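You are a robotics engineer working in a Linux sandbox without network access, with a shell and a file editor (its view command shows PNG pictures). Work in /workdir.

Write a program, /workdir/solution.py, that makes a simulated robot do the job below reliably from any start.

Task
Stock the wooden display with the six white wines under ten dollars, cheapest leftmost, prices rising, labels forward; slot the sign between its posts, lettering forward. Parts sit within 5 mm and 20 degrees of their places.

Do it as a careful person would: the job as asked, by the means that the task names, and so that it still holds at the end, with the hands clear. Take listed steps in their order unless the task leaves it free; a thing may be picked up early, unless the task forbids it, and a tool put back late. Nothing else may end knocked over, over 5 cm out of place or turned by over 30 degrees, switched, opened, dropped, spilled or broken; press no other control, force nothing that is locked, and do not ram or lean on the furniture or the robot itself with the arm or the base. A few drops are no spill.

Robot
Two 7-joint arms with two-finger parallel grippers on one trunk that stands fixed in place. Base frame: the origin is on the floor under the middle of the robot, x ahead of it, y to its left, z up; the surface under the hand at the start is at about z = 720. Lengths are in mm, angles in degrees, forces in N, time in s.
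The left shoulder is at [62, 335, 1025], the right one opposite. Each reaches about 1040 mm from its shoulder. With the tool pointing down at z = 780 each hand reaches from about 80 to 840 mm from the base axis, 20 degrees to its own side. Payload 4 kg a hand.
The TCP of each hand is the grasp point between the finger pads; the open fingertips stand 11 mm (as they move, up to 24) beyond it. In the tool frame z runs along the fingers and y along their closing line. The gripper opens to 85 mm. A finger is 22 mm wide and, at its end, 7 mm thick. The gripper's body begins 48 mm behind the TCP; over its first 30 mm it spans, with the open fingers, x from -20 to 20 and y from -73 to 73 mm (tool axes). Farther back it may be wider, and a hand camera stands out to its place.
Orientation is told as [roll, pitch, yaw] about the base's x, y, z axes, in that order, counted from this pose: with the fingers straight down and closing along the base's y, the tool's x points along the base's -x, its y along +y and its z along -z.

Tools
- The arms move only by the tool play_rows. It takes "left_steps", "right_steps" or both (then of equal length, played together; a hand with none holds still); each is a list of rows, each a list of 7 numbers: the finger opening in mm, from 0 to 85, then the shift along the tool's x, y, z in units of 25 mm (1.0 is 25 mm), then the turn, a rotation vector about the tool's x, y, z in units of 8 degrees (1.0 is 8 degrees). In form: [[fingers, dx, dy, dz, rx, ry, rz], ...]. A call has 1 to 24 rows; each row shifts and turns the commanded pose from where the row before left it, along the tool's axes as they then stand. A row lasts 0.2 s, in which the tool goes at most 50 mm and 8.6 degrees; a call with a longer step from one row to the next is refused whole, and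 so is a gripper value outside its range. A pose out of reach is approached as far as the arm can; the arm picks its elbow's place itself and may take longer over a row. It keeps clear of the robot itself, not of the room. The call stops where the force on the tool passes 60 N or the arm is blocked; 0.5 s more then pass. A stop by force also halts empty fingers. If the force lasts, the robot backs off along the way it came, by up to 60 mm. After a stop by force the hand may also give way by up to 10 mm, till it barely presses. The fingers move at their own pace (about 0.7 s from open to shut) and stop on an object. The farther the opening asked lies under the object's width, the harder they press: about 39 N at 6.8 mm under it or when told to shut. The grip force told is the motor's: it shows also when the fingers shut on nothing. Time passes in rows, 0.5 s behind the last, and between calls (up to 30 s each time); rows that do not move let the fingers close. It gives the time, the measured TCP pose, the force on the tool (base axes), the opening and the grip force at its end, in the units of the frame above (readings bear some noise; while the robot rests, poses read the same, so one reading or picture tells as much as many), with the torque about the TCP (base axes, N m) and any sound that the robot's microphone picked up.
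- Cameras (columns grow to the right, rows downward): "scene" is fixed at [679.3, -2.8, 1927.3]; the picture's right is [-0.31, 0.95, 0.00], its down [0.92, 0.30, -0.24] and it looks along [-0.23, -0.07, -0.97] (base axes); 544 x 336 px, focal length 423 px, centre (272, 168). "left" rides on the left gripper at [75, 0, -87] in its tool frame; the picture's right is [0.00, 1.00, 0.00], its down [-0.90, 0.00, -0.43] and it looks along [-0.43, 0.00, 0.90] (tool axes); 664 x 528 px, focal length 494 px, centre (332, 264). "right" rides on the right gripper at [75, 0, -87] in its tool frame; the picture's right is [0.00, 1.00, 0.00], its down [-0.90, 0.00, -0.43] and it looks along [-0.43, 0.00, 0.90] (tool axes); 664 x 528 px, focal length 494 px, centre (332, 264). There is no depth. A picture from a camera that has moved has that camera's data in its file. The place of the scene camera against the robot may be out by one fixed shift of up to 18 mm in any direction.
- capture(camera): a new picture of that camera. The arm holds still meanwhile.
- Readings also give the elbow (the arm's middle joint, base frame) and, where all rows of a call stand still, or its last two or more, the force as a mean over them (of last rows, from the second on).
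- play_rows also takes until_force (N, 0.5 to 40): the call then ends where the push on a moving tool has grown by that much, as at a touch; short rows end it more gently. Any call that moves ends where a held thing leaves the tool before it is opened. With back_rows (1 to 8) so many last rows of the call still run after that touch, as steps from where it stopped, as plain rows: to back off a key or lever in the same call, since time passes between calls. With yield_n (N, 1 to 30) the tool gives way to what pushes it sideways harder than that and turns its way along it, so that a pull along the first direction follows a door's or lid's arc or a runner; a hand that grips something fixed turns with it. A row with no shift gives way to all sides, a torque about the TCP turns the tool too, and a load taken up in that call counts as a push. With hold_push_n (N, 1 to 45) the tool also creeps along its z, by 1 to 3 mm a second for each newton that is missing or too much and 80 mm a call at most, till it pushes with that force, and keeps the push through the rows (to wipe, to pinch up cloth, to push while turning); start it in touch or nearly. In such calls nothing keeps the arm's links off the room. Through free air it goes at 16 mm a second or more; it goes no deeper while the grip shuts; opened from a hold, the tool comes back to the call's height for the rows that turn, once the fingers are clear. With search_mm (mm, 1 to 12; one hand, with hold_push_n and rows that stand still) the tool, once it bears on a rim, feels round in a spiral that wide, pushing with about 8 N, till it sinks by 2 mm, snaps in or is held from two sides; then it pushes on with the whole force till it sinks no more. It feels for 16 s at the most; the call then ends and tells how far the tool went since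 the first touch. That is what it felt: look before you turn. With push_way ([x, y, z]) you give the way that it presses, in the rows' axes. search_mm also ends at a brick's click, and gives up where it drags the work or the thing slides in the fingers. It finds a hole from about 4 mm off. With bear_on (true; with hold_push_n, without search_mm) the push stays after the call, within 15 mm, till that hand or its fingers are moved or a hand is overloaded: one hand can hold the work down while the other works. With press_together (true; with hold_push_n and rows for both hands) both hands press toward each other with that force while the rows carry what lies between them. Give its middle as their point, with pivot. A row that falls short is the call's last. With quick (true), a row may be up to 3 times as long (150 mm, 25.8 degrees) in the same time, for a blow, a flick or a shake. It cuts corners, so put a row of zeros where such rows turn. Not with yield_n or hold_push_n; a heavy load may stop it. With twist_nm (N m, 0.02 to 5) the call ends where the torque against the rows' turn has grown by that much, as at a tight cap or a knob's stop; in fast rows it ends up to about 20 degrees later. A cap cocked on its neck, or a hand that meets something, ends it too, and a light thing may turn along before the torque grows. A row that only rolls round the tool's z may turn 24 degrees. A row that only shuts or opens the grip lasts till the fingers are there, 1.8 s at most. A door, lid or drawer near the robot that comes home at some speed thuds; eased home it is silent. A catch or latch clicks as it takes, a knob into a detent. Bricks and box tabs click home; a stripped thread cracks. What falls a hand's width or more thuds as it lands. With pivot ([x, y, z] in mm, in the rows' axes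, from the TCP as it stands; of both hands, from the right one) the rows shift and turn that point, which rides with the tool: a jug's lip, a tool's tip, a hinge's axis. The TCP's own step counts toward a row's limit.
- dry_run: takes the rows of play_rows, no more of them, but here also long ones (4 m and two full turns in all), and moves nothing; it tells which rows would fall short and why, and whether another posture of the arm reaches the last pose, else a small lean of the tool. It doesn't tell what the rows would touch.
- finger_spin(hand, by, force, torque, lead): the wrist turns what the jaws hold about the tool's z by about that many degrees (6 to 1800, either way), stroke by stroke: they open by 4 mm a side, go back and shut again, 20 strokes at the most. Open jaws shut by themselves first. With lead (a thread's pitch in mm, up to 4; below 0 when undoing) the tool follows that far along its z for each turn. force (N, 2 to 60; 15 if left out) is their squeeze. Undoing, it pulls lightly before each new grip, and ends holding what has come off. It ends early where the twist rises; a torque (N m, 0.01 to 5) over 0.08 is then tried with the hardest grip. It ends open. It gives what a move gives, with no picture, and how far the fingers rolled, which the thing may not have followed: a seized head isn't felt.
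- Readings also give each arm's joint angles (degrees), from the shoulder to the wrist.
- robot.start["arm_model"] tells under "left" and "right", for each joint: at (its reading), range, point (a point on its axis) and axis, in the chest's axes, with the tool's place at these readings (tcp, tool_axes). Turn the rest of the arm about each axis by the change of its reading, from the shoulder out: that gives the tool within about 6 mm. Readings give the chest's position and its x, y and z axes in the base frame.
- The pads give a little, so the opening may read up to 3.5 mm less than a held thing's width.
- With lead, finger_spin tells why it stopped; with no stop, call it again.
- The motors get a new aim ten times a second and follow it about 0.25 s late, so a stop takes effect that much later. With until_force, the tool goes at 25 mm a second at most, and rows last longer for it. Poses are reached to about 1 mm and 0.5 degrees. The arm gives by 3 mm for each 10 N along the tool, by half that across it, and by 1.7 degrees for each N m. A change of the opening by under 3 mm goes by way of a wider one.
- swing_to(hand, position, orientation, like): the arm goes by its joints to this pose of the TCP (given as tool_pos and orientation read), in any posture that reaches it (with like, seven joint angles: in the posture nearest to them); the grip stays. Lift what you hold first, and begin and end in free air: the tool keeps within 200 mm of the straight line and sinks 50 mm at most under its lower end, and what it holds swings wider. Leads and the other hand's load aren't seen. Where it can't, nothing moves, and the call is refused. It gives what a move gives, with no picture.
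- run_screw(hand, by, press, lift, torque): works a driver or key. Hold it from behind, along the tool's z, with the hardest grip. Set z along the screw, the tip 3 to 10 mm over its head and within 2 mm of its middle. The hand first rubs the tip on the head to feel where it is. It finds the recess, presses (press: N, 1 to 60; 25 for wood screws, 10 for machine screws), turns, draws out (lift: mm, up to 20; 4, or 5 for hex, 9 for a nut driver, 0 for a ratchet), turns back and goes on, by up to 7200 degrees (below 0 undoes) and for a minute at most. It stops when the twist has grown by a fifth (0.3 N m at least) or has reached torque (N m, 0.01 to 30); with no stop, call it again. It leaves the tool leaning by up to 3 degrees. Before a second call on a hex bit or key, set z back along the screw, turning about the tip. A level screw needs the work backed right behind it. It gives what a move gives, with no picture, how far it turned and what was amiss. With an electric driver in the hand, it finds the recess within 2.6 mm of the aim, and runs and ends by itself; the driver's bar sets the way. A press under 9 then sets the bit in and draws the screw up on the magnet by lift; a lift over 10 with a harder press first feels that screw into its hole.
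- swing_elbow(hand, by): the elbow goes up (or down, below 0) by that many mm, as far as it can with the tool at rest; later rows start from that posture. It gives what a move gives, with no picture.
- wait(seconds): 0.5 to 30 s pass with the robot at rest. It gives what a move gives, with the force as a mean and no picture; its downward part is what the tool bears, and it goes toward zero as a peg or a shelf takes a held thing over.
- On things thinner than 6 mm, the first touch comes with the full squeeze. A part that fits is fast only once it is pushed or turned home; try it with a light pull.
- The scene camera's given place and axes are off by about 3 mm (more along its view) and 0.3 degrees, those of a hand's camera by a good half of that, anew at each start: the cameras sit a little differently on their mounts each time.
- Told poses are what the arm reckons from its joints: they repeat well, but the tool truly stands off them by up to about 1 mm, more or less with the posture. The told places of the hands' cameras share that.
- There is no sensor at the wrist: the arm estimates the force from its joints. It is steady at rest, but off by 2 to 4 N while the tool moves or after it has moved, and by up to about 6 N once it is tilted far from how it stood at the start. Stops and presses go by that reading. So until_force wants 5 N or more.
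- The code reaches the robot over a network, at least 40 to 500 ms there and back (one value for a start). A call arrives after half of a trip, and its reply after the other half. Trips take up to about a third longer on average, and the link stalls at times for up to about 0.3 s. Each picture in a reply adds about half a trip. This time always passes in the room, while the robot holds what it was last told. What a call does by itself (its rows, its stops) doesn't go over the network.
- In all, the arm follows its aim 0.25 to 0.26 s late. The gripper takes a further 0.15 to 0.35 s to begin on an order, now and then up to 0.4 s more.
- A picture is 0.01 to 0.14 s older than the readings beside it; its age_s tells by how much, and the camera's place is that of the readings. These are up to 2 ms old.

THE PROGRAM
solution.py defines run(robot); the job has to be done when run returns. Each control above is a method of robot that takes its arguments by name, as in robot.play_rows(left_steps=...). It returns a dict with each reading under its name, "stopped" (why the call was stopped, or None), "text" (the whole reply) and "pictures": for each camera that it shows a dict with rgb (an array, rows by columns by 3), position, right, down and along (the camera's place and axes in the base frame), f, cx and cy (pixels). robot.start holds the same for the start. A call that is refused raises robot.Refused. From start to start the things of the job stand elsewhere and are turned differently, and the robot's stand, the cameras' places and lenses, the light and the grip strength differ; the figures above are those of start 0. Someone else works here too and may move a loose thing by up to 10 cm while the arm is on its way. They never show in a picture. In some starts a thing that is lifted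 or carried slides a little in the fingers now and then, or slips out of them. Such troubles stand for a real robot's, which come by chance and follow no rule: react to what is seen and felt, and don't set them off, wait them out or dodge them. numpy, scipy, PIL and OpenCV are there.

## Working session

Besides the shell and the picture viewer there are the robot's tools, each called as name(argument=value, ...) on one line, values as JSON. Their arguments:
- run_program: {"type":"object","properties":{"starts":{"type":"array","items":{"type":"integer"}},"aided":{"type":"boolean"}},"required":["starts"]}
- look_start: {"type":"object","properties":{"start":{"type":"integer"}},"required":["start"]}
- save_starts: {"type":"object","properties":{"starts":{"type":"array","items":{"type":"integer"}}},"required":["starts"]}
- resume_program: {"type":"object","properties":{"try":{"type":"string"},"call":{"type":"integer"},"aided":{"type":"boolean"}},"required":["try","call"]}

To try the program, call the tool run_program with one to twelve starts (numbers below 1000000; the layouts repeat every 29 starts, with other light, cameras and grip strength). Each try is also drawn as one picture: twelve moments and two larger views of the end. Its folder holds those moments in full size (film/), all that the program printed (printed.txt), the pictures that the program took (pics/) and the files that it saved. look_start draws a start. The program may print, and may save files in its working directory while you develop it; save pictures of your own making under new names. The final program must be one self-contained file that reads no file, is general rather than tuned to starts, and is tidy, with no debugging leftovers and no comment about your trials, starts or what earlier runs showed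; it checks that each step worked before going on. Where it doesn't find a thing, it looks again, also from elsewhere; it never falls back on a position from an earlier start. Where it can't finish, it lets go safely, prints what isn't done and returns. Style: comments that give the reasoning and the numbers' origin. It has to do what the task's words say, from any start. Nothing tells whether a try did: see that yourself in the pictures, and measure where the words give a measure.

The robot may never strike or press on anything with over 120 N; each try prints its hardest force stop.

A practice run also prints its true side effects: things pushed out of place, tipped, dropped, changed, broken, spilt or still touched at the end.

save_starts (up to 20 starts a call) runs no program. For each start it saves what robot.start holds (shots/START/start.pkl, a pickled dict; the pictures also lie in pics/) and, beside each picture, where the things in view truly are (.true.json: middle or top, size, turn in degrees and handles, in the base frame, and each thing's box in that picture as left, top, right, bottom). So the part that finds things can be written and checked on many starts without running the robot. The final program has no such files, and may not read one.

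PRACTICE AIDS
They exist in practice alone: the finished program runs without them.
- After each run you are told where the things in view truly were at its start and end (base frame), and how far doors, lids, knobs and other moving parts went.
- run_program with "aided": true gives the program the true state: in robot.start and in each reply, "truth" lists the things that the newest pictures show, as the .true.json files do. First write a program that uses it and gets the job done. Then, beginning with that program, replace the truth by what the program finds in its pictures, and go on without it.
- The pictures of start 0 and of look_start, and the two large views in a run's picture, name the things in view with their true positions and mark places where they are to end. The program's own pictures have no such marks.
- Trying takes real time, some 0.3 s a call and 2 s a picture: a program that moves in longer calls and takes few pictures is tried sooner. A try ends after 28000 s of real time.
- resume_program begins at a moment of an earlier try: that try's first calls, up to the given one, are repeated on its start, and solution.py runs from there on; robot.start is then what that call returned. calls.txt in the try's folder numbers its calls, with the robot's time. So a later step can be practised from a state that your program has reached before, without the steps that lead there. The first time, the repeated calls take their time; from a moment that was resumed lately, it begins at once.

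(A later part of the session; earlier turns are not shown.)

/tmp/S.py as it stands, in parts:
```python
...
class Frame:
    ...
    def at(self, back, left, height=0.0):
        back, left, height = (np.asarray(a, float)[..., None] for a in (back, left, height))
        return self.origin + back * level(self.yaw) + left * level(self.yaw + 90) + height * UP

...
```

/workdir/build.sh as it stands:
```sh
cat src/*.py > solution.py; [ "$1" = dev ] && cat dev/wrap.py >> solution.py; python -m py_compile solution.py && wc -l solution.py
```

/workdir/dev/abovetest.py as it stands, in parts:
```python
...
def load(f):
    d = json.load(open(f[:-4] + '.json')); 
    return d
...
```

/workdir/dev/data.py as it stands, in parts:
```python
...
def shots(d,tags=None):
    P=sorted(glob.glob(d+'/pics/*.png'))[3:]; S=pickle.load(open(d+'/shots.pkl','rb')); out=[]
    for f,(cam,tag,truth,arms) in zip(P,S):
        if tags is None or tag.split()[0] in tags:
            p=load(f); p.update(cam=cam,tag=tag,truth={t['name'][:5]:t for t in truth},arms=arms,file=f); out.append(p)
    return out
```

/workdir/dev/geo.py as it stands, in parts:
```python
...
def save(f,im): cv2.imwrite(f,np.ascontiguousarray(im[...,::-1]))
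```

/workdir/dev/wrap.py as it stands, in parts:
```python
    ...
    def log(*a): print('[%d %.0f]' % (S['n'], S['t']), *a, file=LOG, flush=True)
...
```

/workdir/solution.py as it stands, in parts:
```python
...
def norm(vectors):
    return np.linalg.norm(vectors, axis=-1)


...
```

```bash
cd /workdir && python - <<'EOF'
import re, glob, numpy as np
for r in sorted(glob.glob('runs/047*')):
    L = open(r + '/log.txt').read().split('\n')
    e = []; s = []; tilts = []
    for l in L:
        m = re.search(r'sink (\S+) at.*?(\w{5})(\??) err \[(.*?)\].*tilt (\d+)', l)
        if m and not m.group(3): e.append(float(m.group(4).split()[2])); s.append(float(m.group(1))); tilts.append(int(m.group(5)))
    st = [float(l.split('[')[-1].strip(' ]').split()[2]) for l in L if 'stood' in l]
    print(r[9:], 'looks', len(e), 'foot z err %.1f..%.1f' % (min(e), max(e)), 'max sink %.0f' % max(s), 'max tilt', max(tilts), 'stood z %.1f..%.1f' % (min(st), max(st)), 'moves', sum('MOVE' in l for l in L), 'stops', sum(' stop ' in l for l in L), L[-2][-9:])
EOF
grep -v "^\[.*\]      the bottle" runs/047_start935512/log.txt | cut -c1-150 | sed -n 10,75p
```

```text
start1021 looks 28 foot z err -1.5..1.6 max sink 1 max tilt 1 stood z -0.7..1.1 moves 7 stops 0 9] cpu 62
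start129054 looks 37 foot z err -1.8..1.7 max sink 6 max tilt 1 stood z -1.9..0.9 moves 9 stops 0 0] cpu 84
start271828 looks 29 foot z err -1.7..1.4 max sink 2 max tilt 1 stood z -1.1..0.2 moves 6 stops 0 4] cpu 62
start30454 looks 38 foot z err -1.9..1.4 max sink 1 max tilt 1 stood z -0.4..0.6 moves 9 stops 0 0] cpu 76
start412873 looks 33 foot z err -4.2..4.2 max sink 4 max tilt 1 stood z -0.8..3.9 moves 7 stops 0 3] cpu 78
start47 looks 29 foot z err -1.4..1.3 max sink 24 max tilt 1 stood z -1.3..0.6 moves 7 stops 0 6] cpu 70
start488119 looks 34 foot z err -1.9..0.9 max sink 2 max tilt 1 stood z -1.6..0.5 moves 7 stops 0 2] cpu 65
start594844 looks 32 foot z err -1.6..2.6 max sink 4 max tilt 1 stood z -1.3..1.8 moves 6 stops 0 0] cpu 62
start654321 looks 34 foot z err -1.9..1.2 max sink 2 max tilt 1 stood z -1.1..0.9 moves 7 stops 0 4] cpu 66
start758545 looks 33 foot z err -1.2..2.1 max sink 1 max tilt 1 stood z -1.0..0.5 moves 7 stops 0 1] cpu 69
start867301 looks 33 foot z err -2.2..0.8 max sink 2 max tilt 1 stood z -1.3..0.9 moves 7 stops 0 5] cpu 67
start935512 looks 37 foot z err -1.4..3.0 max sink 27 max tilt 1 stood z -0.8..0.8 moves 11 stops 1 0] cpu 94
[92 173] TAG the bottle for $9.79 at (352, -427) 1.62 viogn
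[92 173] MOVE the bottle for $8.49 at (450, 25) right [450.  25. 983.  20.   0.   0.] -> [ 575.  -80. 1041.  -46.    0.    0.] cost 452 14
[98 187]    close [1.4 0. ] chard err [-0.1 -0.2  0. ] f0 tilt 0
[102 193]    took 29.4 [1.1 1.7 0. ]
[104 196]    sink 1.0 at 0 [449.  25. 776.] 29.4 [ -2.5  -0.9 -12.3] chard err [-0.7  0.8 -1.1] f0 tilt 0
[105 199]    stop run stopped in row 5 (right hand): the force on the tool changed by as muc
[107 202]    sink 4.997994926739921 at 5 [468. -17. 774.] 29.4 [ -0.6  -0.5 -10.7] chard err [ 0.1 -0.8  0.7] f23 tilt 0
[110 210]    sink 4.999895645534025 at 13 [574. -80. 779.] 29.4 [  0.1  -2.9 -10.3] chard err [-0.5  1.3  0.6] f65 tilt 0
[112 214]    stood [ 0.7 -0.5  0.8]
[115 218]    close [0.3 1.9] chard err [-0.3  0.9  0. ] f1 tilt 0
[115 218] MOVE the bottle for $9.79 at (352, -427) right [ 352. -427.  983.  -10.    0.    0.] -> [ 575. -260. 1041.  -10.    0.    0.] cost 615 28
[119 225]    close [1.2 4. ] viogn err [ 0.3 -0.2  0. ] f-4 tilt 0
[123 231]    took 29.1 [1.2 1.5 1.1]
[126 235]    sink 24.0 at 0 [ 352. -430.  721.] 29.1 [-1.1 -3.2 -1.8] viogn err [ 1.9 -2.3  0.7] f-5 tilt 0
[128 239]    raised in run the bottle for $9.79 at (351, -427) slipped in the fingers
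[172 294]    find_sign Frame(origin=array([365. , -35.5, 726. ]), yaw=np.float64(-0.02687240691166115))
[172 294] SURVEY display [574.8 -35. ] 0.07 sign [365.  -35.5] -0.03 10
[172 294] MOVE the bottle for $9.79 at (350, -430) right [ 350. -430.  983.  -10.    0.    0.] -> [ 575. -260. 1041.  -12.    0.    0.] cost 627 28
[175 304]    close [0.7 4. ] viogn err [ 0.1 -0.1  0. ] f-3 tilt 0
[179 310]    took 29.1 [-0.3  2.   1.6]
[181 312]    sink 1.0 at 0 [ 350. -430.  744.] 28.8 [ -0.2  -1.1 -15.1] viogn err [ 0.1 -0.3 -1.2] f-3 tilt 0
[183 317]    sink 1.0 at 10 [ 419. -361.  748.] 28.8 [  0.5  -0.9 -12.9] viogn err [-0.  -0.6 -0.7] f-3 tilt 0
[185 323]    sink 1.0 at 20 [ 503. -295.  778.] 28.8 [  0.3  -3.3 -12.8] viogn err [ 0.2  0.7 -0.4] f-6 tilt 0
[187 328]    sink 1.0 at 27 [ 576. -260.  778.] 28.8 [ -0.2  -3.  -12.7] viogn err [-0.1  0.6 -0.8] f-1 tilt 0
[189 332]    stood [ 0.9 -0.1 -0.8]
[192 335]    close [0.8 6.1] viogn err [-0.6 -0.2  0. ] f-5 tilt 0
[192 335] MOVE the bottle for $5.99 at (393, 454) left [393. 454. 983.  75.  15.   0.] -> [ 574.  190. 1041.  -97.   15.    0.] cost 761 33
[197 344]    close [0.2 2. ] pinot err [-0.9  0.7  0. ] f-3 tilt 0
[201 350]    took 30.1 [ 2.7 -0.7  1. ]
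[203 352]    sink 0 at 0 [390. 455. 744.] 30.1 [ -2.   -1.6 -12.4] pinot err [-2.8  1.5 -0.7] f-3 tilt 0
[205 357]    sink 0 at 10 [442. 381. 746.] 30.1 [ -3.    0.8 -12. ] pinot err [-0.2  1.4 -0.1] f57 tilt 0
[207 363]    sink 0 at 20 [517. 294. 778.] 30.1 [ -3.3   1.2 -11.7] pinot err [ 2.  -0.2  1. ] f108 tilt 1
[211 371]    sink 0 at 30 [564. 206. 778.] 30.1 [ -3.5   1.5 -12.1] pinot err [ 0.  -0.9  0.3] f159 tilt 1
[213 373]    sink 0 at 32 [576. 189. 779.] 30.1 [ -3.7   1.8 -10.7] pinot err [ 1.6 -0.1  0.6] f168 tilt 0
[215 377]    stood [ 1.  -0.4  0.1]
[218 380]    close [0.9 3.9] pinot err [0.1 0.5 0. ] f2 tilt 0
[218 380] MOVE the bottle for $7.49 at (476, -453) right [ 476. -453.  983.  -20.   15.    0.] -> [ 575.   10. 1041.  -32.   15.    0.] cost 1064 38
[223 388]    close [0.7 4. ] cheni err [-0.1 -0.   0. ] f5 tilt 0
[227 395]    took 29.4 [1.6 1.6 1.1]
[230 399]    sink 27.0 at 0 [ 478. -454.  721.] 29.4 [-2.2 -1.2  4.9] cheni err [ 5.6 -2.4  0.6] f4 tilt 0
[232 402]    raised in run the bottle for $7.49 at (476, -453) slipped in the fingers
[272 455]    find_sign Frame(origin=array([365. , -35.5, 726. ]), yaw=np.float64(-0.02687240691166115))
[272 455] SURVEY display [574.8 -35. ] 0.07 sign [365.  -35.5] -0.03 10
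[272 455] MOVE the bottle for $7.49 at (473, -452) right [ 473. -452.  983.  -20.   15.    0.] -> [ 575.   10. 1041.  -32.   15.    0.] cost 1064 39
[275 464]    close [0.7 4. ] cheni err [ 0.2 -0.4  0. ] f4 tilt 0
[279 471]    took 29.4 [0.4 1.5 4.4]
[282 475]    sink 22.001120271937452 at 0 [ 475. -454.  723.] 29.1 [ 0.6 -3.1 -1.6] cheni err [ 2.7 -1.   3. ] f3 tilt 0
[284 479]    raised in run the bottle for $7.49 at (473, -452) slipped in the fingers
[330 536]    find_sign Frame(origin=array([365. , -35.9, 726. ]), yaw=np.float64(-0.02687240691166115))
[330 536] SURVEY display [574.8 -35. ] 0.07 sign [365.  -35.9] -0.03 10
[330 536] MOVE the bottle for $7.49 at (472, -454) right [ 472. -454.  983.  -20.   15.    0.] -> [ 575.   10. 1041.  -32.   15.    0.] cost 1060 40
[333 544]    close [0.7 4. ] cheni err [ 0.  -0.2  0. ] f3 tilt 0
[337 551]    took 30.1 [-0.8  2.5  2.8]
[339 553]    sink 0 at 0 [ 471. -455.  744.] 30.1 [  0.5  -2.6 -14.2] cheni err [-0.8 -1.2 -0.1] f3 tilt 0
[341 562]    sink 0 at 10 [ 452. -292.  777.] 30.1 [  1.2  -2.9 -12.9] cheni err [-0.4 -0.6  0.3] f-31 tilt 0
[343 567]    sink 0 at 20 [ 455. -176.  777.] 30.1 [  1.1  -3.8 -13.2] cheni err [ 1.6 -0.9  0.4] f-41 tilt 0
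[345 573]    sink 0 at 30 [449. -60. 777.] 30.1 [  0.3  -3.4 -13.1] cheni err [ 0.  -0.7 -0.2] f-30 tilt 0
[347 582]    sink 0 at 39 [573.  12. 778.] 30.1 [  1.6  -1.8 -13.9] cheni err [-1.3  0.9  0.8] f15 tilt 1
[349 587]    stood [-0.2 -2.3  0.4]
[352 591]    close [1.  3.9] cheni err [-0.3  0.3  0. ] f3 tilt 0
[352 591] MOVE the bottle for $6.99 at (686, -428) right [ 686. -428.  983.  -60.   15.    0.] -> [ 686. -428. 1008.   36.   15.    0.] cost 55 19
[357 599]    close [1.2 0. ] riesl err [0.1 0.5 0. ] f1 tilt 0
[361 606]    took 30.4 [ 0.7 -0.2  1.8]
[363 608]    sink 0 at 0 [ 684. -429.  744.] 30.4 [  0.7   1.8 -12.5] riesl err [-1.8 -0.9 -1.4] f1 tilt 0
[365 611]    sink 0 at 10 [ 684. -425.  745.] 30.4 [  0.1   0.7 -13.8] riesl err [-1.3  1.5 -0.6] f-49 tilt 1
[367 614]    sink 0 at 18 [ 686. -431.  746.] 30.4 [  0.1   0.7 -12.9] riesl err [ 1.  -0.6  0.2] f-95 tilt 0
```

```bash
cd /workdir && sh build.sh && cp solution.py tmp/solution_v2.py && awk 'length>100' solution.py | wc -l && grep -n "truth\|open(\|pickle\|print(\|start 0\|trial\|TODO\|debug" solution.py && python - <<'EOF'
import ast, re, collections
src = open('/workdir/solution.py').read(); tree = ast.parse(src)
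names = collections.Counter(re.findall(r'[A-Za-z_]\w*', src))
defined = set()
for n in ast.walk(tree):
    if isinstance(n, (ast.FunctionDef, ast.ClassDef)): defined.add(n.name)
    if isinstance(n, (ast.Import, ast.ImportFrom)): defined |= {(a.asname or a.name) for a in n.names}
for n in tree.body:
    if isinstance(n, ast.Assign):
        defined |= {x.id for t in n.targets for x in ast.walk(t) if isinstance(x, ast.Name)}
print('used once only:', sorted(d for d in defined if names[d] < 2))
EOF
python - <<'EOF'
import pickle, glob, numpy as np
n = 0
for r in sorted(glob.glob('/workdir/runs/0[2-9]*')):
    try: shots = pickle.load(open(r + '/shots.pkl', 'rb'))
    except Exception: continue
    if not any(s[2] for s in shots): continue
    n += 1; last = {}; held = set()
    for cam, tag, T, arms in shots:
        for t in T:
            p = np.array(t['centre'])
            if any(np.linalg.norm((a[0][:3] - p)[:2]) < (190 if 'sign' in t['name'] else 30) and a[0][2] < 1200 and a[1] < 70 for a in arms.values()): held.add(t['name'])
            if t['name'] in last and t['name'] not in held and np.linalg.norm(p - last[t['name']]) > 8 and not ('sign' in t['name'] and p[2] > 900):
                print(r[14:], t['name'], tag, last[t['name']].round(), p.round())
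            last[t['name']] = p
print(n, 'logged tries checked')
EOF
```

```text
2152 solution.py
0
2123:                print("Trouble: %s." % trouble)
2134:            print("Not done: %s." % what)
2137:            print("Done: from the left %s, and the sign is up." % prices)
2147:            print("Trouble: %s." % trouble)
used once only: ['__str__']
030_start13 chalkboard sign survey [315. -37. 773.] [307. -37. 789.]
60 logged tries checked
```

```bash
cd /workdir && python - <<'EOF'
import random, glob
used = {int(r.split('start')[1]) for r in glob.glob('runs/*_start*')}
rng = random.SystemRandom(); layouts = list(range(29)); rng.shuffle(layouts)
picks = []
for l in layouts:
    while True:
        k = l + 29 * rng.randrange(200, 34000)
        if k not in used: picks.append(k); break
print(picks[:12]); print(picks[12:24]); print(picks[24:])
EOF
cat > dev/judge.py <<'EOF'
"""Checks the true end states that run_program printed (pasted in /tmp/ends.txt) against the task."""
EOF
ls runs/047_start47
```

```text
[552828, 407825, 855477, 626320, 419922, 305764, 630917, 386341, 394502, 6102, 471302, 300410]
[397437, 257868, 509063, 168278, 270189, 39938, 695526, 179064, 326636, 158090, 462914, 464101]
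[152437, 30110, 700679, 685845, 798055]
calls.txt
film
film.png
joints.txt
log.txt
mounts.pkl
pics
printed.txt
shots.pkl
solution.py
```

run_program(starts=[552828,407825,855477,626320,419922,305764,630917,386341,394502,6102,471302,300410])

```text
start 552828: the program ran to its end; ended at 810 s after 352 calls; force stops 0; side effects: none; picture: runs/048_start552828/film.png
truly, at the start (base frame, mm): pinot gris bottle middle [400.0, 454.0, 868.0], turned 83.0 degrees; riesling bottle middle [688.0, -434.0, 868.0], turned 23.0 degrees; chenin blanc bottle middle [470.0, -454.0, 868.0], turned -79.0 degrees; chardonnay bottle middle [447.0, 19.0, 868.0], turned -24.0 degrees; sauvignon blanc bottle middle [680.0, 353.0, 868.0], turned 170.0 degrees; viognier bottle middle [345.0, -427.0, 868.0], turned -90.0 degrees; chalkboard sign middle [365.0, -35.0, 773.0], turned -90.0 degrees; muscadet bottle middle [339.0, -283.0, 868.0], turned -114.0 degrees; merlot bottle middle [339.0, 344.0, 868.0], turned -76.0 degrees
truly, at the end (base frame, mm): pinot gris bottle middle [569.0, 191.0, 886.0], turned -91.0 degrees; riesling bottle middle [568.0, 102.0, 886.0], turned -89.0 degrees; chenin blanc bottle middle [568.0, 11.0, 886.0], turned -90.0 degrees; chardonnay bottle middle [569.0, -80.0, 886.0], turned -90.0 degrees; sauvignon blanc bottle middle [568.0, -170.0, 886.0], turned -87.0 degrees; viognier bottle middle [568.0, -260.0, 886.0], turned -90.0 degrees; chalkboard sign middle [651.0, -36.0, 1092.0], turned -90.0 degrees; merlot bottle middle [339.0, 344.0, 868.0], turned -76.0 degrees; semillon bottle middle [530.0, 452.0, 868.0], turned -60.0 degrees; gamay bottle middle [340.0, -541.0, 868.0], turned -130.0 degrees
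Done: from the left $5.99, $6.99, $7.49, $8.49, $8.99, $9.79, and the sign is up.

start 407825: the program ran to its end; ended at 910 s after 474 calls; force stops 0; side effects: none; picture: runs/048_start407825/film.png
truly, at the start (base frame, mm): pinot gris bottle middle [287.0, 212.0, 868.0], turned 64.0 degrees; riesling bottle middle [673.0, -177.0, 868.0], turned 64.0 degrees; chenin blanc bottle middle [464.0, -378.0, 868.0], turned 147.0 degrees; chardonnay bottle middle [472.0, 323.0, 868.0], turned 16.0 degrees; sauvignon blanc bottle middle [677.0, 289.0, 868.0], turned 33.0 degrees; viognier bottle middle [426.0, -526.0, 868.0], turned -61.0 degrees; chalkboard sign middle [315.0, -35.0, 773.0], turned -90.0 degrees; muscadet bottle middle [289.0, -283.0, 868.0], turned -114.0 degrees; merlot bottle middle [289.0, 344.0, 868.0], turned -76.0 degrees
truly, at the end (base frame, mm): pinot gris bottle middle [518.0, 192.0, 886.0], turned -91.0 degrees; riesling bottle middle [518.0, 101.0, 886.0], turned -92.0 degrees; chenin blanc bottle middle [520.0, 10.0, 886.0], turned -92.0 degrees; chardonnay bottle middle [517.0, -80.0, 886.0], turned -88.0 degrees; sauvignon blanc bottle middle [517.0, -169.0, 886.0], turned -89.0 degrees; viognier bottle middle [519.0, -259.0, 886.0], turned -88.0 degrees; chalkboard sign middle [600.0, -36.0, 1093.0], turned -90.0 degrees; semillon bottle middle [480.0, 452.0, 868.0], turned -60.0 degrees; merlot bottle middle [289.0, 344.0, 868.0], turned -76.0 degrees
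Trouble: the bottle for $7.49 at (461, -383) slipped in the fingers.
Trouble: the bottle for $6.99 at (668, -174) slid far down in the fingers.
Done: from the left $5.99, $6.99, $7.49, $8.49, $8.99, $9.79, and the sign is up.

start 855477: the program ran to its end; ended at 939 s after 473 calls; force stops 0; side effects: none; picture: runs/048_start855477/film.png
truly, at the start (base frame, mm): pinot gris bottle middle [412.0, 408.0, 868.0], turned 88.0 degrees; riesling bottle middle [481.0, -221.0, 868.0], turned -4.0 degrees; chenin blanc bottle middle [746.0, -237.0, 868.0], turned 104.0 degrees; chardonnay bottle middle [438.0, 156.0, 868.0], turned -12.0 degrees; sauvignon blanc bottle middle [736.0, 276.0, 868.0], turned -139.0 degrees; viognier bottle middle [639.0, -443.0, 868.0], turned -142.0 degrees; chalkboard sign middle [365.0, -85.0, 773.0], turned -90.0 degrees; muscadet bottle middle [339.0, -333.0, 868.0], turned -114.0 degrees; merlot bottle middle [339.0, 293.0, 868.0], turned -76.0 degrees
truly, at the end (base frame, mm): pinot gris bottle middle [571.0, 139.0, 886.0], turned -88.0 degrees; riesling bottle middle [567.0, 48.0, 886.0], turned -90.0 degrees; chenin blanc bottle middle [568.0, -39.0, 886.0], turned -91.0 degrees; chardonnay bottle middle [569.0, -132.0, 886.0], turned -90.0 degrees; sauvignon blanc bottle middle [569.0, -222.0, 886.0], turned -88.0 degrees; viognier bottle middle [570.0, -310.0, 886.0], turned -90.0 degrees; chalkboard sign middle [650.0, -86.0, 1093.0], turned -90.0 degrees; semillon bottle middle [530.0, 402.0, 868.0], turned -60.0 degrees; merlot bottle middle [339.0, 293.0, 868.0], turned -76.0 degrees; gamay bottle middle [340.0, -591.0, 868.0], turned -130.0 degrees
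Trouble: the left arm didn't get through: the hand fell short of its aim.
Trouble: the left arm didn't get through: the hand fell short of its aim.
Done: from the left $5.99, $6.99, $7.49, $8.49, $8.99, $9.79, and the sign is up.

start 626320: the program ran to its end; ended at 684 s after 337 calls; force stops 0; side effects: none; picture: runs/048_start626320/film.png
truly, at the start (base frame, mm): pinot gris bottle middle [311.0, 469.0, 868.0], turned -27.0 degrees; riesling bottle middle [443.0, -556.0, 868.0], turned 26.0 degrees; chenin blanc bottle middle [442.0, -428.0, 868.0], turned 139.0 degrees; chardonnay bottle middle [423.0, 44.0, 868.0], turned 89.0 degrees; sauvignon blanc bottle middle [750.0, 282.0, 868.0], turned 11.0 degrees; viognier bottle middle [651.0, -437.0, 868.0], turned 100.0 degrees; chalkboard sign middle [315.0, -35.0, 773.0], turned -90.0 degrees; muscadet bottle middle [289.0, -283.0, 868.0], turned -114.0 degrees; merlot bottle middle [289.0, 344.0, 868.0], turned -76.0 degrees
truly, at the end (base frame, mm): pinot gris bottle middle [519.0, 190.0, 886.0], turned -92.0 degrees; riesling bottle middle [519.0, 101.0, 886.0], turned -90.0 degrees; chenin blanc bottle middle [520.0, 10.0, 886.0], turned -90.0 degrees; chardonnay bottle middle [521.0, -80.0, 886.0], turned -91.0 degrees; sauvignon blanc bottle middle [520.0, -168.0, 886.0], turned -91.0 degrees; viognier bottle middle [520.0, -260.0, 886.0], turned -90.0 degrees; chalkboard sign middle [601.0, -36.0, 1092.0], turned -90.0 degrees; semillon bottle middle [480.0, 452.0, 868.0], turned -60.0 degrees; merlot bottle middle [289.0, 344.0, 868.0], turned -76.0 degrees
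Done: from the left $5.99, $6.99, $7.49, $8.49, $8.99, $9.79, and the sign is up.

start 419922: the program ran to its end; ended at 811 s after 365 calls; force stops 0; side effects: none; picture: runs/048_start419922/film.png
truly, at the start (base frame, mm): pinot gris bottle middle [340.0, 472.0, 868.0], turned 132.0 degrees; riesling bottle middle [386.0, -151.0, 868.0], turned 159.0 degrees; chenin blanc bottle middle [526.0, -559.0, 868.0], turned 57.0 degrees; chardonnay bottle middle [377.0, 228.0, 868.0], turned -164.0 degrees; sauvignon blanc bottle middle [502.0, 298.0, 868.0], turned 140.0 degrees; viognier bottle middle [481.0, -388.0, 868.0], turned -87.0 degrees; chalkboard sign middle [315.0, -35.0, 773.0], turned -90.0 degrees; merlot bottle middle [289.0, 343.0, 868.0], turned -76.0 degrees; muscadet bottle middle [289.0, -283.0, 868.0], turned -114.0 degrees; semillon bottle middle [480.0, 452.0, 868.0], turned -60.0 degrees
truly, at the end (base frame, mm): pinot gris bottle middle [519.0, 192.0, 886.0], turned -88.0 degrees; riesling bottle middle [521.0, 100.0, 886.0], turned -91.0 degrees; chenin blanc bottle middle [519.0, 11.0, 886.0], turned -91.0 degrees; chardonnay bottle middle [519.0, -79.0, 886.0], turned -90.0 degrees; sauvignon blanc bottle middle [521.0, -170.0, 886.0], turned -88.0 degrees; viognier bottle middle [519.0, -260.0, 886.0], turned -91.0 degrees; chalkboard sign middle [601.0, -36.0, 1092.0], turned -90.0 degrees; semillon bottle middle [480.0, 452.0, 868.0], turned -60.0 degrees; merlot bottle middle [289.0, 343.0, 868.0], turned -76.0 degrees
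Trouble: the sign seems to have been moved.
Done: from the left $5.99, $6.99, $7.49, $8.49, $8.99, $9.79, and the sign is up.

start 305764: the program ran to its end; ended at 749 s after 379 calls; force stops 0; side effects: none; picture: runs/048_start305764/film.png
truly, at the start (base frame, mm): pinot gris bottle middle [351.0, 454.0, 868.0], turned 180.0 degrees; riesling bottle middle [673.0, -444.0, 868.0], turned -8.0 degrees; chenin blanc bottle middle [555.0, -489.0, 868.0], turned -166.0 degrees; chardonnay bottle middle [458.0, 71.0, 868.0], turned 26.0 degrees; sauvignon blanc bottle middle [790.0, 422.0, 868.0], turned 81.0 degrees; viognier bottle middle [324.0, -409.0, 868.0], turned -12.0 degrees; chalkboard sign middle [365.0, -35.0, 773.0], turned -90.0 degrees; muscadet bottle middle [339.0, -283.0, 868.0], turned -114.0 degrees; merlot bottle middle [339.0, 343.0, 868.0], turned -76.0 degrees
truly, at the end (base frame, mm): pinot gris bottle middle [570.0, 191.0, 886.0], turned -89.0 degrees; riesling bottle middle [567.0, 101.0, 886.0], turned -92.0 degrees; chenin blanc bottle middle [570.0, 9.0, 886.0], turned -90.0 degrees; chardonnay bottle middle [570.0, -80.0, 886.0], turned -90.0 degrees; sauvignon blanc bottle middle [570.0, -169.0, 886.0], turned -89.0 degrees; viognier bottle middle [568.0, -259.0, 886.0], turned -90.0 degrees; chalkboard sign middle [649.0, -36.0, 1093.0], turned -90.0 degrees; merlot bottle middle [339.0, 343.0, 868.0], turned -76.0 degrees; semillon bottle middle [530.0, 452.0, 868.0], turned -60.0 degrees; gamay bottle middle [340.0, -541.0, 868.0], turned -130.0 degrees
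Done: from the left $5.99, $6.99, $7.49, $8.49, $8.99, $9.79, and the sign is up.

start 630917: the program ran to its end; ended at 839 s after 498 calls; force stops 0; side effects: none; picture: runs/048_start630917/film.png
truly, at the start (base frame, mm): pinot gris bottle middle [375.0, 222.0, 868.0], turned 56.0 degrees; riesling bottle middle [756.0, -342.0, 868.0], turned 107.0 degrees; chenin blanc bottle middle [590.0, -490.0, 868.0], turned -146.0 degrees; chardonnay bottle middle [250.0, 74.0, 868.0], turned -85.0 degrees; sauvignon blanc bottle middle [780.0, 255.0, 868.0], turned 146.0 degrees; viognier bottle middle [406.0, -412.0, 868.0], turned -88.0 degrees; chalkboard sign middle [315.0, -35.0, 773.0], turned -90.0 degrees; muscadet bottle middle [289.0, -283.0, 868.0], turned -114.0 degrees; merlot bottle middle [289.0, 343.0, 868.0], turned -76.0 degrees
truly, at the end (base frame, mm): pinot gris bottle middle [518.0, 190.0, 886.0], turned -90.0 degrees; riesling bottle middle [519.0, 100.0, 886.0], turned -88.0 degrees; chenin blanc bottle middle [520.0, 11.0, 886.0], turned -88.0 degrees; chardonnay bottle middle [520.0, -79.0, 886.0], turned -85.0 degrees; sauvignon blanc bottle middle [520.0, -169.0, 886.0], turned -91.0 degrees; viognier bottle middle [521.0, -260.0, 886.0], turned -90.0 degrees; chalkboard sign middle [599.0, -34.0, 1093.0], turned -90.0 degrees; semillon bottle middle [480.0, 452.0, 868.0], turned -60.0 degrees; merlot bottle middle [289.0, 343.0, 868.0], turned -76.0 degrees
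Trouble: the bottle for $8.49 at (254, 77) slid far down in the fingers.
Trouble: the bottle for $8.99 at (366, 206) slipped in the fingers.
Done: from the left $5.99, $6.99, $7.49, $8.49, $8.99, $9.79, and the sign is up.

start 386341: the program ran to its end; ended at 665 s after 323 calls; force stops 0; side effects: none; picture: runs/048_start386341/film.png
truly, at the start (base frame, mm): pinot gris bottle middle [406.0, 334.0, 868.0], turned 161.0 degrees; riesling bottle middle [408.0, -301.0, 868.0], turned 0.0 degrees; chenin blanc bottle middle [693.0, -292.0, 868.0], turned -71.0 degrees; chardonnay bottle middle [404.0, 111.0, 868.0], turned -87.0 degrees; sauvignon blanc bottle middle [776.0, 284.0, 868.0], turned 4.0 degrees; viognier bottle middle [509.0, -463.0, 868.0], turned -43.0 degrees; chalkboard sign middle [315.0, 15.0, 773.0], turned -90.0 degrees; merlot bottle middle [289.0, 394.0, 868.0], turned -76.0 degrees; semillon bottle middle [480.0, 502.0, 868.0], turned -60.0 degrees
truly, at the end (base frame, mm): pinot gris bottle middle [520.0, 240.0, 886.0], turned -91.0 degrees; riesling bottle middle [517.0, 151.0, 886.0], turned -90.0 degrees; chenin blanc bottle middle [518.0, 60.0, 886.0], turned -91.0 degrees; chardonnay bottle middle [518.0, -30.0, 886.0], turned -91.0 degrees; sauvignon blanc bottle middle [520.0, -120.0, 886.0], turned -90.0 degrees; viognier bottle middle [519.0, -209.0, 886.0], turned -89.0 degrees; chalkboard sign middle [600.0, 14.0, 1093.0], turned -90.0 degrees; semillon bottle middle [480.0, 502.0, 868.0], turned -60.0 degrees; merlot bottle middle [289.0, 394.0, 868.0], turned -76.0 degrees
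Done: from the left $5.99, $6.99, $7.49, $8.49, $8.99, $9.79, and the sign is up.

start 394502: the program ran to its end; ended at 628 s after 339 calls; force stops 0; side effects: none; picture: runs/048_start394502/film.png
truly, at the start (base frame, mm): pinot gris bottle middle [403.0, 475.0, 868.0], turned -68.0 degrees; riesling bottle middle [559.0, -352.0, 868.0], turned 145.0 degrees; chenin blanc bottle middle [578.0, -538.0, 868.0], turned 72.0 degrees; chardonnay bottle middle [477.0, 72.0, 868.0], turned 148.0 degrees; sauvignon blanc bottle middle [691.0, 330.0, 868.0], turned -78.0 degrees; viognier bottle middle [330.0, -412.0, 868.0], turned 156.0 degrees; chalkboard sign middle [365.0, -35.0, 773.0], turned -90.0 degrees; merlot bottle middle [339.0, 343.0, 868.0], turned -76.0 degrees; muscadet bottle middle [339.0, -283.0, 868.0], turned -114.0 degrees; semillon bottle middle [530.0, 452.0, 868.0], turned -60.0 degrees
truly, at the end (base frame, mm): pinot gris bottle middle [567.0, 189.0, 886.0], turned -90.0 degrees; riesling bottle middle [570.0, 100.0, 886.0], turned -91.0 degrees; chenin blanc bottle middle [567.0, 11.0, 886.0], turned -90.0 degrees; chardonnay bottle middle [569.0, -78.0, 886.0], turned -92.0 degrees; sauvignon blanc bottle middle [569.0, -169.0, 886.0], turned -90.0 degrees; viognier bottle middle [569.0, -259.0, 886.0], turned -92.0 degrees; chalkboard sign middle [651.0, -36.0, 1092.0], turned -90.0 degrees; merlot bottle middle [339.0, 343.0, 868.0], turned -76.0 degrees; semillon bottle middle [530.0, 452.0, 868.0], turned -60.0 degrees; gamay bottle middle [340.0, -541.0, 868.0], turned -130.0 degrees
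Done: from the left $5.99, $6.99, $7.49, $8.49, $8.99, $9.79, and the sign is up.

start 6102: the program ran to its end; ended at 721 s after 440 calls; force stops 0; side effects: none; picture: runs/048_start6102/film.png
truly, at the start (base frame, mm): pinot gris bottle middle [355.0, 459.0, 868.0], turned -172.0 degrees; riesling bottle middle [467.0, -149.0, 868.0], turned -103.0 degrees; chenin blanc bottle middle [743.0, -325.0, 868.0], turned 105.0 degrees; chardonnay bottle middle [478.0, 227.0, 868.0], turned 4.0 degrees; sauvignon blanc bottle middle [614.0, 300.0, 868.0], turned -41.0 degrees; viognier bottle middle [622.0, -424.0, 868.0], turned 80.0 degrees; chalkboard sign middle [365.0, -35.0, 773.0], turned -90.0 degrees; merlot bottle middle [339.0, 343.0, 868.0], turned -76.0 degrees; semillon bottle middle [530.0, 452.0, 868.0], turned -60.0 degrees; muscadet bottle middle [339.0, -283.0, 868.0], turned -114.0 degrees
truly, at the end (base frame, mm): pinot gris bottle middle [569.0, 190.0, 886.0], turned -97.0 degrees; riesling bottle middle [570.0, 98.0, 886.0], turned -91.0 degrees; chenin blanc bottle middle [571.0, 11.0, 886.0], turned -89.0 degrees; chardonnay bottle middle [569.0, -81.0, 886.0], turned -91.0 degrees; sauvignon blanc bottle middle [570.0, -171.0, 886.0], turned -91.0 degrees; viognier bottle middle [569.0, -259.0, 886.0], turned -88.0 degrees; chalkboard sign middle [650.0, -36.0, 1093.0], turned -90.0 degrees; merlot bottle middle [339.0, 343.0, 868.0], turned -76.0 degrees; semillon bottle middle [530.0, 452.0, 868.0], turned -60.0 degrees; gamay bottle middle [340.0, -541.0, 868.0], turned -130.0 degrees
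Trouble: the bottle for $5.99 at (356, 454) slipped in the fingers.
Trouble: the bottle for $5.99 at (354, 455) slipped in the fingers.
Done: from the left $5.99, $6.99, $7.49, $8.49, $8.99, $9.79, and the sign is up.

start 471302: the program ran to its end; ended at 644 s after 336 calls; force stops 0; side effects: none; picture: runs/048_start471302/film.png
truly, at the start (base frame, mm): pinot gris bottle middle [361.0, 560.0, 868.0], turned 8.0 degrees; riesling bottle middle [717.0, -354.0, 868.0], turned 132.0 degrees; chenin blanc bottle middle [591.0, -424.0, 868.0], turned 171.0 degrees; chardonnay bottle middle [476.0, 411.0, 868.0], turned -162.0 degrees; sauvignon blanc bottle middle [719.0, 157.0, 868.0], turned 135.0 degrees; viognier bottle middle [480.0, -250.0, 868.0], turned 133.0 degrees; chalkboard sign middle [365.0, 65.0, 773.0], turned -90.0 degrees; merlot bottle middle [339.0, 443.0, 868.0], turned -76.0 degrees; muscadet bottle middle [339.0, -183.0, 868.0], turned -114.0 degrees
truly, at the end (base frame, mm): pinot gris bottle middle [569.0, 289.0, 886.0], turned -88.0 degrees; riesling bottle middle [568.0, 198.0, 886.0], turned -88.0 degrees; chenin blanc bottle middle [567.0, 109.0, 886.0], turned -89.0 degrees; chardonnay bottle middle [569.0, 19.0, 886.0], turned -92.0 degrees; sauvignon blanc bottle middle [567.0, -71.0, 886.0], turned -88.0 degrees; viognier bottle middle [568.0, -161.0, 886.0], turned -89.0 degrees; chalkboard sign middle [651.0, 64.0, 1092.0], turned -90.0 degrees; merlot bottle middle [339.0, 443.0, 868.0], turned -76.0 degrees; semillon bottle middle [530.0, 552.0, 868.0], turned -60.0 degrees; gamay bottle middle [340.0, -441.0, 868.0], turned -130.0 degrees
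Done: from the left $5.99, $6.99, $7.49, $8.49, $8.99, $9.79, and the sign is up.

start 300410: the program ran to its end; ended at 677 s after 344 calls; force stops 0; side effects: none; picture: runs/048_start300410/film.png
truly, at the start (base frame, mm): pinot gris bottle middle [379.0, 533.0, 868.0], turned -126.0 degrees; riesling bottle middle [814.0, 12.0, 868.0], turned 108.0 degrees; chenin blanc bottle middle [499.0, -462.0, 868.0], turned 176.0 degrees; chardonnay bottle middle [370.0, 275.0, 868.0], turned 116.0 degrees; sauvignon blanc bottle middle [476.0, 99.0, 868.0], turned 109.0 degrees; viognier bottle middle [467.0, -310.0, 868.0], turned 33.0 degrees; chalkboard sign middle [365.0, 15.0, 773.0], turned -90.0 degrees; muscadet bottle middle [339.0, -233.0, 868.0], turned -114.0 degrees; merlot bottle middle [339.0, 393.0, 868.0], turned -76.0 degrees
truly, at the end (base frame, mm): pinot gris bottle middle [570.0, 241.0, 886.0], turned -90.0 degrees; riesling bottle middle [568.0, 151.0, 886.0], turned -89.0 degrees; chenin blanc bottle middle [570.0, 59.0, 886.0], turned -90.0 degrees; chardonnay bottle middle [570.0, -30.0, 886.0], turned -90.0 degrees; sauvignon blanc bottle middle [568.0, -118.0, 886.0], turned -92.0 degrees; viognier bottle middle [568.0, -211.0, 886.0], turned -92.0 degrees; chalkboard sign middle [649.0, 14.0, 1093.0], turned -90.0 degrees; merlot bottle middle [339.0, 393.0, 868.0], turned -76.0 degrees; semillon bottle middle [530.0, 502.0, 868.0], turned -60.0 degrees; gamay bottle middle [340.0, -491.0, 868.0], turned -130.0 degrees
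Done: from the left $5.99, $6.99, $7.49, $8.49, $8.99, $9.79, and the sign is up.
```

```bash
cd /workdir && cmp solution.py runs/048_start855477/solution.py && head -5 runs/048_start855477/calls.txt | cut -c1-250 && python - <<'EOF'
import re
for r in ('855477', '419922'):
    L = open('/workdir/runs/048_start%s/calls.txt' % r).read().strip().split('\n')
    print(r, len(L))
    out = []; prev = None
    for l in L:
        w = l.split()
        out.append(l[:70])
    open('/tmp/c%s.txt' % r, 'w').write('\n'.join(out))
EOF
grep -n "swing_to" runs/048_start855477/calls.txt | cut -c1-160; ls runs/048_start855477/pics | grep scene.png | tr '\n' ' '; echo; ls runs/048_start419922/pics | grep scene.png | tr '\n' ' '
```

```text
1 0.9 s play_rows
2 2.2 s play_rows
3 10.4 s swing_to
4 18.0 s swing_to
5 20.3 s play_rows
855477 473
419922 365
3:3 10.4 s swing_to
4:4 18.0 s swing_to
000_scene.png 009_scene.png 061_scene.png 076_scene.png 134_scene.png 147_scene.png 198_scene.png 206_scene.png 212_scene.png 218_scene.png 225_scene.png 233_scene.png 242_scene.png 246_scene.png 250_scene.png 253_scene.png 267_scene.png 271_scene.png 292_scene.png 296_scene.png 319_scene.png 324_scene.png 342_scene.png 348_scene.png 369_scene.png 374_scene.png 397_scene.png 402_scene.png 424_scene.png 479_scene.png 
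000_scene.png 009_scene.png 059_scene.png 068_scene.png 086_scene.png 091_scene.png 095_scene.png 099_scene.png 104_scene.png 108_scene.png 112_scene.png 116_scene.png 135_scene.png 139_scene.png 158_scene.png 161_scene.png 213_scene.png 216_scene.png 235_scene.png 240_scene.png 260_scene.png 264_scene.png 290_scene.png 294_scene.png 320_scene.png 370_scene.png 
```

View /workdir/runs/048_start855477/film.png

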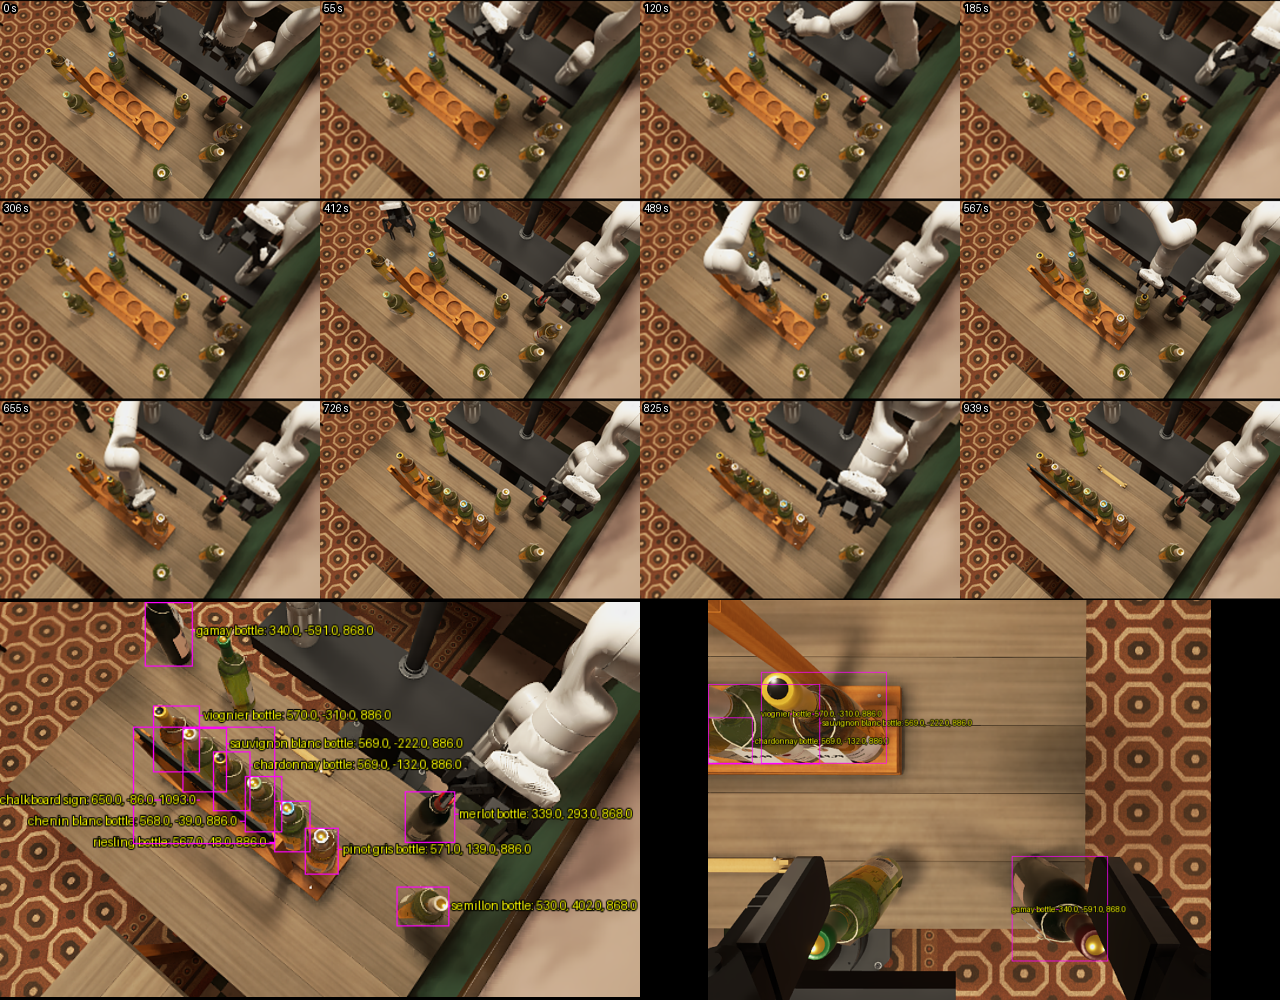

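```bash
cd /workdir && sed -n 28,75p runs/048_start855477/calls.txt | tr '\n' ';' | sed 's/play_rows/p/g; s/capture/C/g'; echo; sed -n 76,200p runs/048_start855477/calls.txt | tr '\n' ';' | sed 's/play_rows/p/g; s/capture/C/g'; echo; python - <<'EOF'
import json, glob, os, numpy as np
np.set_printoptions(suppress=True, precision=0)
fs = sorted(glob.glob('/workdir/runs/048_start855477/pics/*.json'), key=lambda f: int(os.path.basename(f).split('_')[0]))
for f in fs:
    n = int(os.path.basename(f).split('_')[0])
    if n > 200: break
    d = json.load(open(f))
    if 'left' in f or 'scene' in f: print(os.path.basename(f), np.array(d['position']) if 'left' in f else '', end='; ')
EOF
```

```text
28 55.2 s C;29 58.1 s p;30 58.5 s C;31 61.3 s p;32 62.8 s p;33 63.1 s C;34 66.4 s p;35 67.6 s p;36 68.0 s C;37 70.6 s p;38 70.9 s C;39 73.1 s p;40 74.9 s p;41 75.3 s C;42 77.3 s p;43 77.7 s C;44 79.3 s p;45 81.0 s p;46 81.4 s C;47 84.0 s p;48 85.2 s p;49 106.3 s C;50 109.2 s p;51 110.8 s p;52 112.6 s p;53 114.0 s p;54 118.2 s swing_elbow;55 120.0 s p;56 123.3 s p;57 125.0 s p;58 127.1 s p;59 128.6 s p;60 129.8 s p;61 130.2 s C;62 132.6 s p;63 132.9 s C;64 134.9 s p;65 135.2 s C;66 138.0 s p;67 139.4 s p;68 139.7 s C;69 143.8 s p;70 144.2 s C;71 145.8 s p;72 146.1 s C;73 148.2 s p;74 148.6 s C;75 150.5 s p;
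76 152.9 s swing_elbow;77 154.0 s p;78 154.4 s C;79 156.3 s p;80 156.7 s C;81 159.5 s p;82 161.7 s p;83 163.2 s p;84 163.5 s C;85 166.3 s p;86 166.7 s C;87 168.4 s p;88 169.8 s p;89 170.9 s p;90 171.3 s C;91 174.6 s p;92 174.9 s C;93 176.9 s p;94 177.3 s C;95 179.4 s p;96 180.5 s swing_elbow;97 181.7 s p;98 182.0 s C;99 183.5 s p;100 185.4 s swing_elbow;101 186.7 s p;102 189.2 s swing_elbow;103 190.4 s p;104 192.2 s swing_elbow;105 193.3 s p;106 193.7 s C;107 195.3 s p;108 196.6 s p;109 197.0 s C;110 199.4 s p;111 200.7 s p;112 220.8 s C;113 223.7 s p;114 225.3 s p;115 227.1 s p;116 228.6 s p;117 232.8 s swing_elbow;118 234.6 s p;119 238.0 s p;120 240.4 s p;121 241.9 s p;122 243.2 s p;123 244.4 s p;124 244.9 s C;125 248.1 s p;126 248.5 s C;127 250.3 s p;128 250.7 s C;129 252.5 s p;130 253.8 s p;131 254.1 s C;132 257.5 s p;133 257.9 s C;134 260.3 s p;135 260.6 s C;136 262.6 s p;137 263.8 s swing_elbow;138 264.9 s p;139 265.3 s C;140 267.2 s p;141 267.5 s C;142 269.8 s p;143 270.1 s C;144 272.9 s p;145 275.1 s p;146 276.9 s p;147 277.2 s C;148 279.8 s p;149 280.1 s C;150 282.9 s p;151 284.3 s p;152 285.6 s p;153 285.9 s C;154 289.1 s p;155 289.7 s C;156 291.6 s p;157 292.0 s C;158 294.2 s p;159 296.4 s swing_elbow;160 297.4 s p;161 297.7 s C;162 299.6 s p;163 301.7 s swing_elbow;164 302.7 s p;165 303.1 s C;166 305.5 s p;167 306.8 s p;168 307.1 s C;169 309.7 s p;170 310.8 s p;171 331.2 s C;172 333.4 s p;173 335.9 s p;174 337.5 s p;175 339.1 s p;176 343.6 s swing_elbow;177 344.6 s p;178 345.0 s C;179 345.9 s C;180 349.7 s p;181 351.8 s p;182 353.4 s p;183 354.5 s p;184 354.9 s C;185 355.9 s C;186 358.7 s p;187 361.7 s p;188 363.8 s p;189 365.6 s p;190 366.0 s C;191 366.9 s C;192 369.8 s p;193 372.3 s p;194 374.9 s swing_elbow;195 377.1 s p;196 378.3 s p;197 378.8 s C;198 379.6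 s C;199 381.7 s p;200 383.6 s p;
000_left.json [ 252.  186. 1300.]; 000_scene.json ; 009_scene.json ; 035_left.json [ 469.   45. 1391.]; 037_left.json [ 320.  -28. 1491.]; 041_left.json [ 520.   64. 1370.]; 045_left.json [ 590.  153. 1490.]; 047_left.json [ 571.  272. 1490.]; 051_left.json [ 370.  363. 1490.]; 053_left.json [ 380.  343. 1411.]; 057_left.json [ 380.  183. 1481.]; 061_scene.json ; 076_scene.json ; 103_left.json [ 468.   65. 1390.]; 105_left.json [ 316.  -20. 1515.]; 109_left.json [ 543.   61. 1382.]; 112_left.json [ 591.  154. 1505.]; 114_left.json [ 566.  285. 1501.]; 118_left.json [ 392.  343. 1502.]; 127_left.json [ 401.  367. 1387.]; 131_left.json [ 398.  208. 1504.]; 134_scene.json ; 147_scene.json ; 172_left.json [ 462.   38. 1414.]; 174_left.json [ 324.  -37. 1478.]; 178_left.json [ 540.   50. 1351.]; 181_left.json [ 581.  157. 1493.]; 183_left.json [ 586.  276. 1480.]; 187_left.json [ 366.  378. 1497.]; 191_left.json [ 404.  336. 1413.]; 195_left.json [ 385.  201. 1463.]; 198_scene.json ; 
```

```bash
cd /workdir && sed -n 150,225p runs/048_start419922/calls.txt | tr '\n' ';' | sed 's/play_rows/p/g; s/capture/C/g'; python - <<'EOF'
from PIL import Image
import numpy as np
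d = '/workdir/runs/048_start419922/pics/'
T = [np.array(Image.open(d + '%03d_scene.png' % n).convert('RGB')) for n in (9, 59, 135, 139, 158, 161, 213, 216, 235)]
Image.fromarray(np.vstack([np.hstack(T[k:k + 3]) for k in (0, 3, 6)])).save('/workdir/tmp/above.png')
EOF
```

```text
150 325.1 s C;151 327.0 s p;152 327.5 s C;153 330.6 s p;154 331.0 s C;155 333.2 s p;156 335.2 s swing_elbow;157 337.1 s p;158 337.6 s C;159 339.8 s p;160 340.2 s C;161 343.2 s p;162 345.8 s p;163 347.3 s p;164 347.8 s C;165 350.0 s p;166 350.5 s C;167 353.2 s p;168 355.0 s p;169 355.6 s C;170 359.1 s p;171 361.0 s swing_elbow;172 362.2 s p;173 362.7 s C;174 364.7 s p;175 365.2 s C;176 367.5 s p;177 369.7 s swing_elbow;178 370.8 s p;179 371.3 s C;180 374.1 s p;181 377.1 s swing_elbow;182 378.3 s p;183 378.8 s C;184 381.0 s p;185 381.4 s C;186 384.5 s p;187 395.1 s C;188 398.4 s p;189 398.9 s C;190 399.7 s C;191 403.9 s p;192 406.1 s p;193 406.6 s C;194 408.4 s p;195 408.9 s C;196 415.6 s p;197 416.2 s C;198 424.4 s p;199 426.1 s p;200 426.6 s C;201 431.1 s p;202 431.7 s C;203 433.3 s p;204 436.6 s p;205 438.7 s p;206 441.3 s p;207 441.7 s C;208 444.7 s C;209 447.2 s p;210 449.4 s p;211 451.5 s p;212 451.9 s C;213 452.7 s C;214 456.9 s p;215 458.9 s p;216 459.4 s C;217 461.2 s p;218 461.8 s C;219 467.6 s p;220 468.0 s C;221 476.4 s p;222 476.9 s C;223 483.6 s p;224 484.1 s C;225 485.8 s p;
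```

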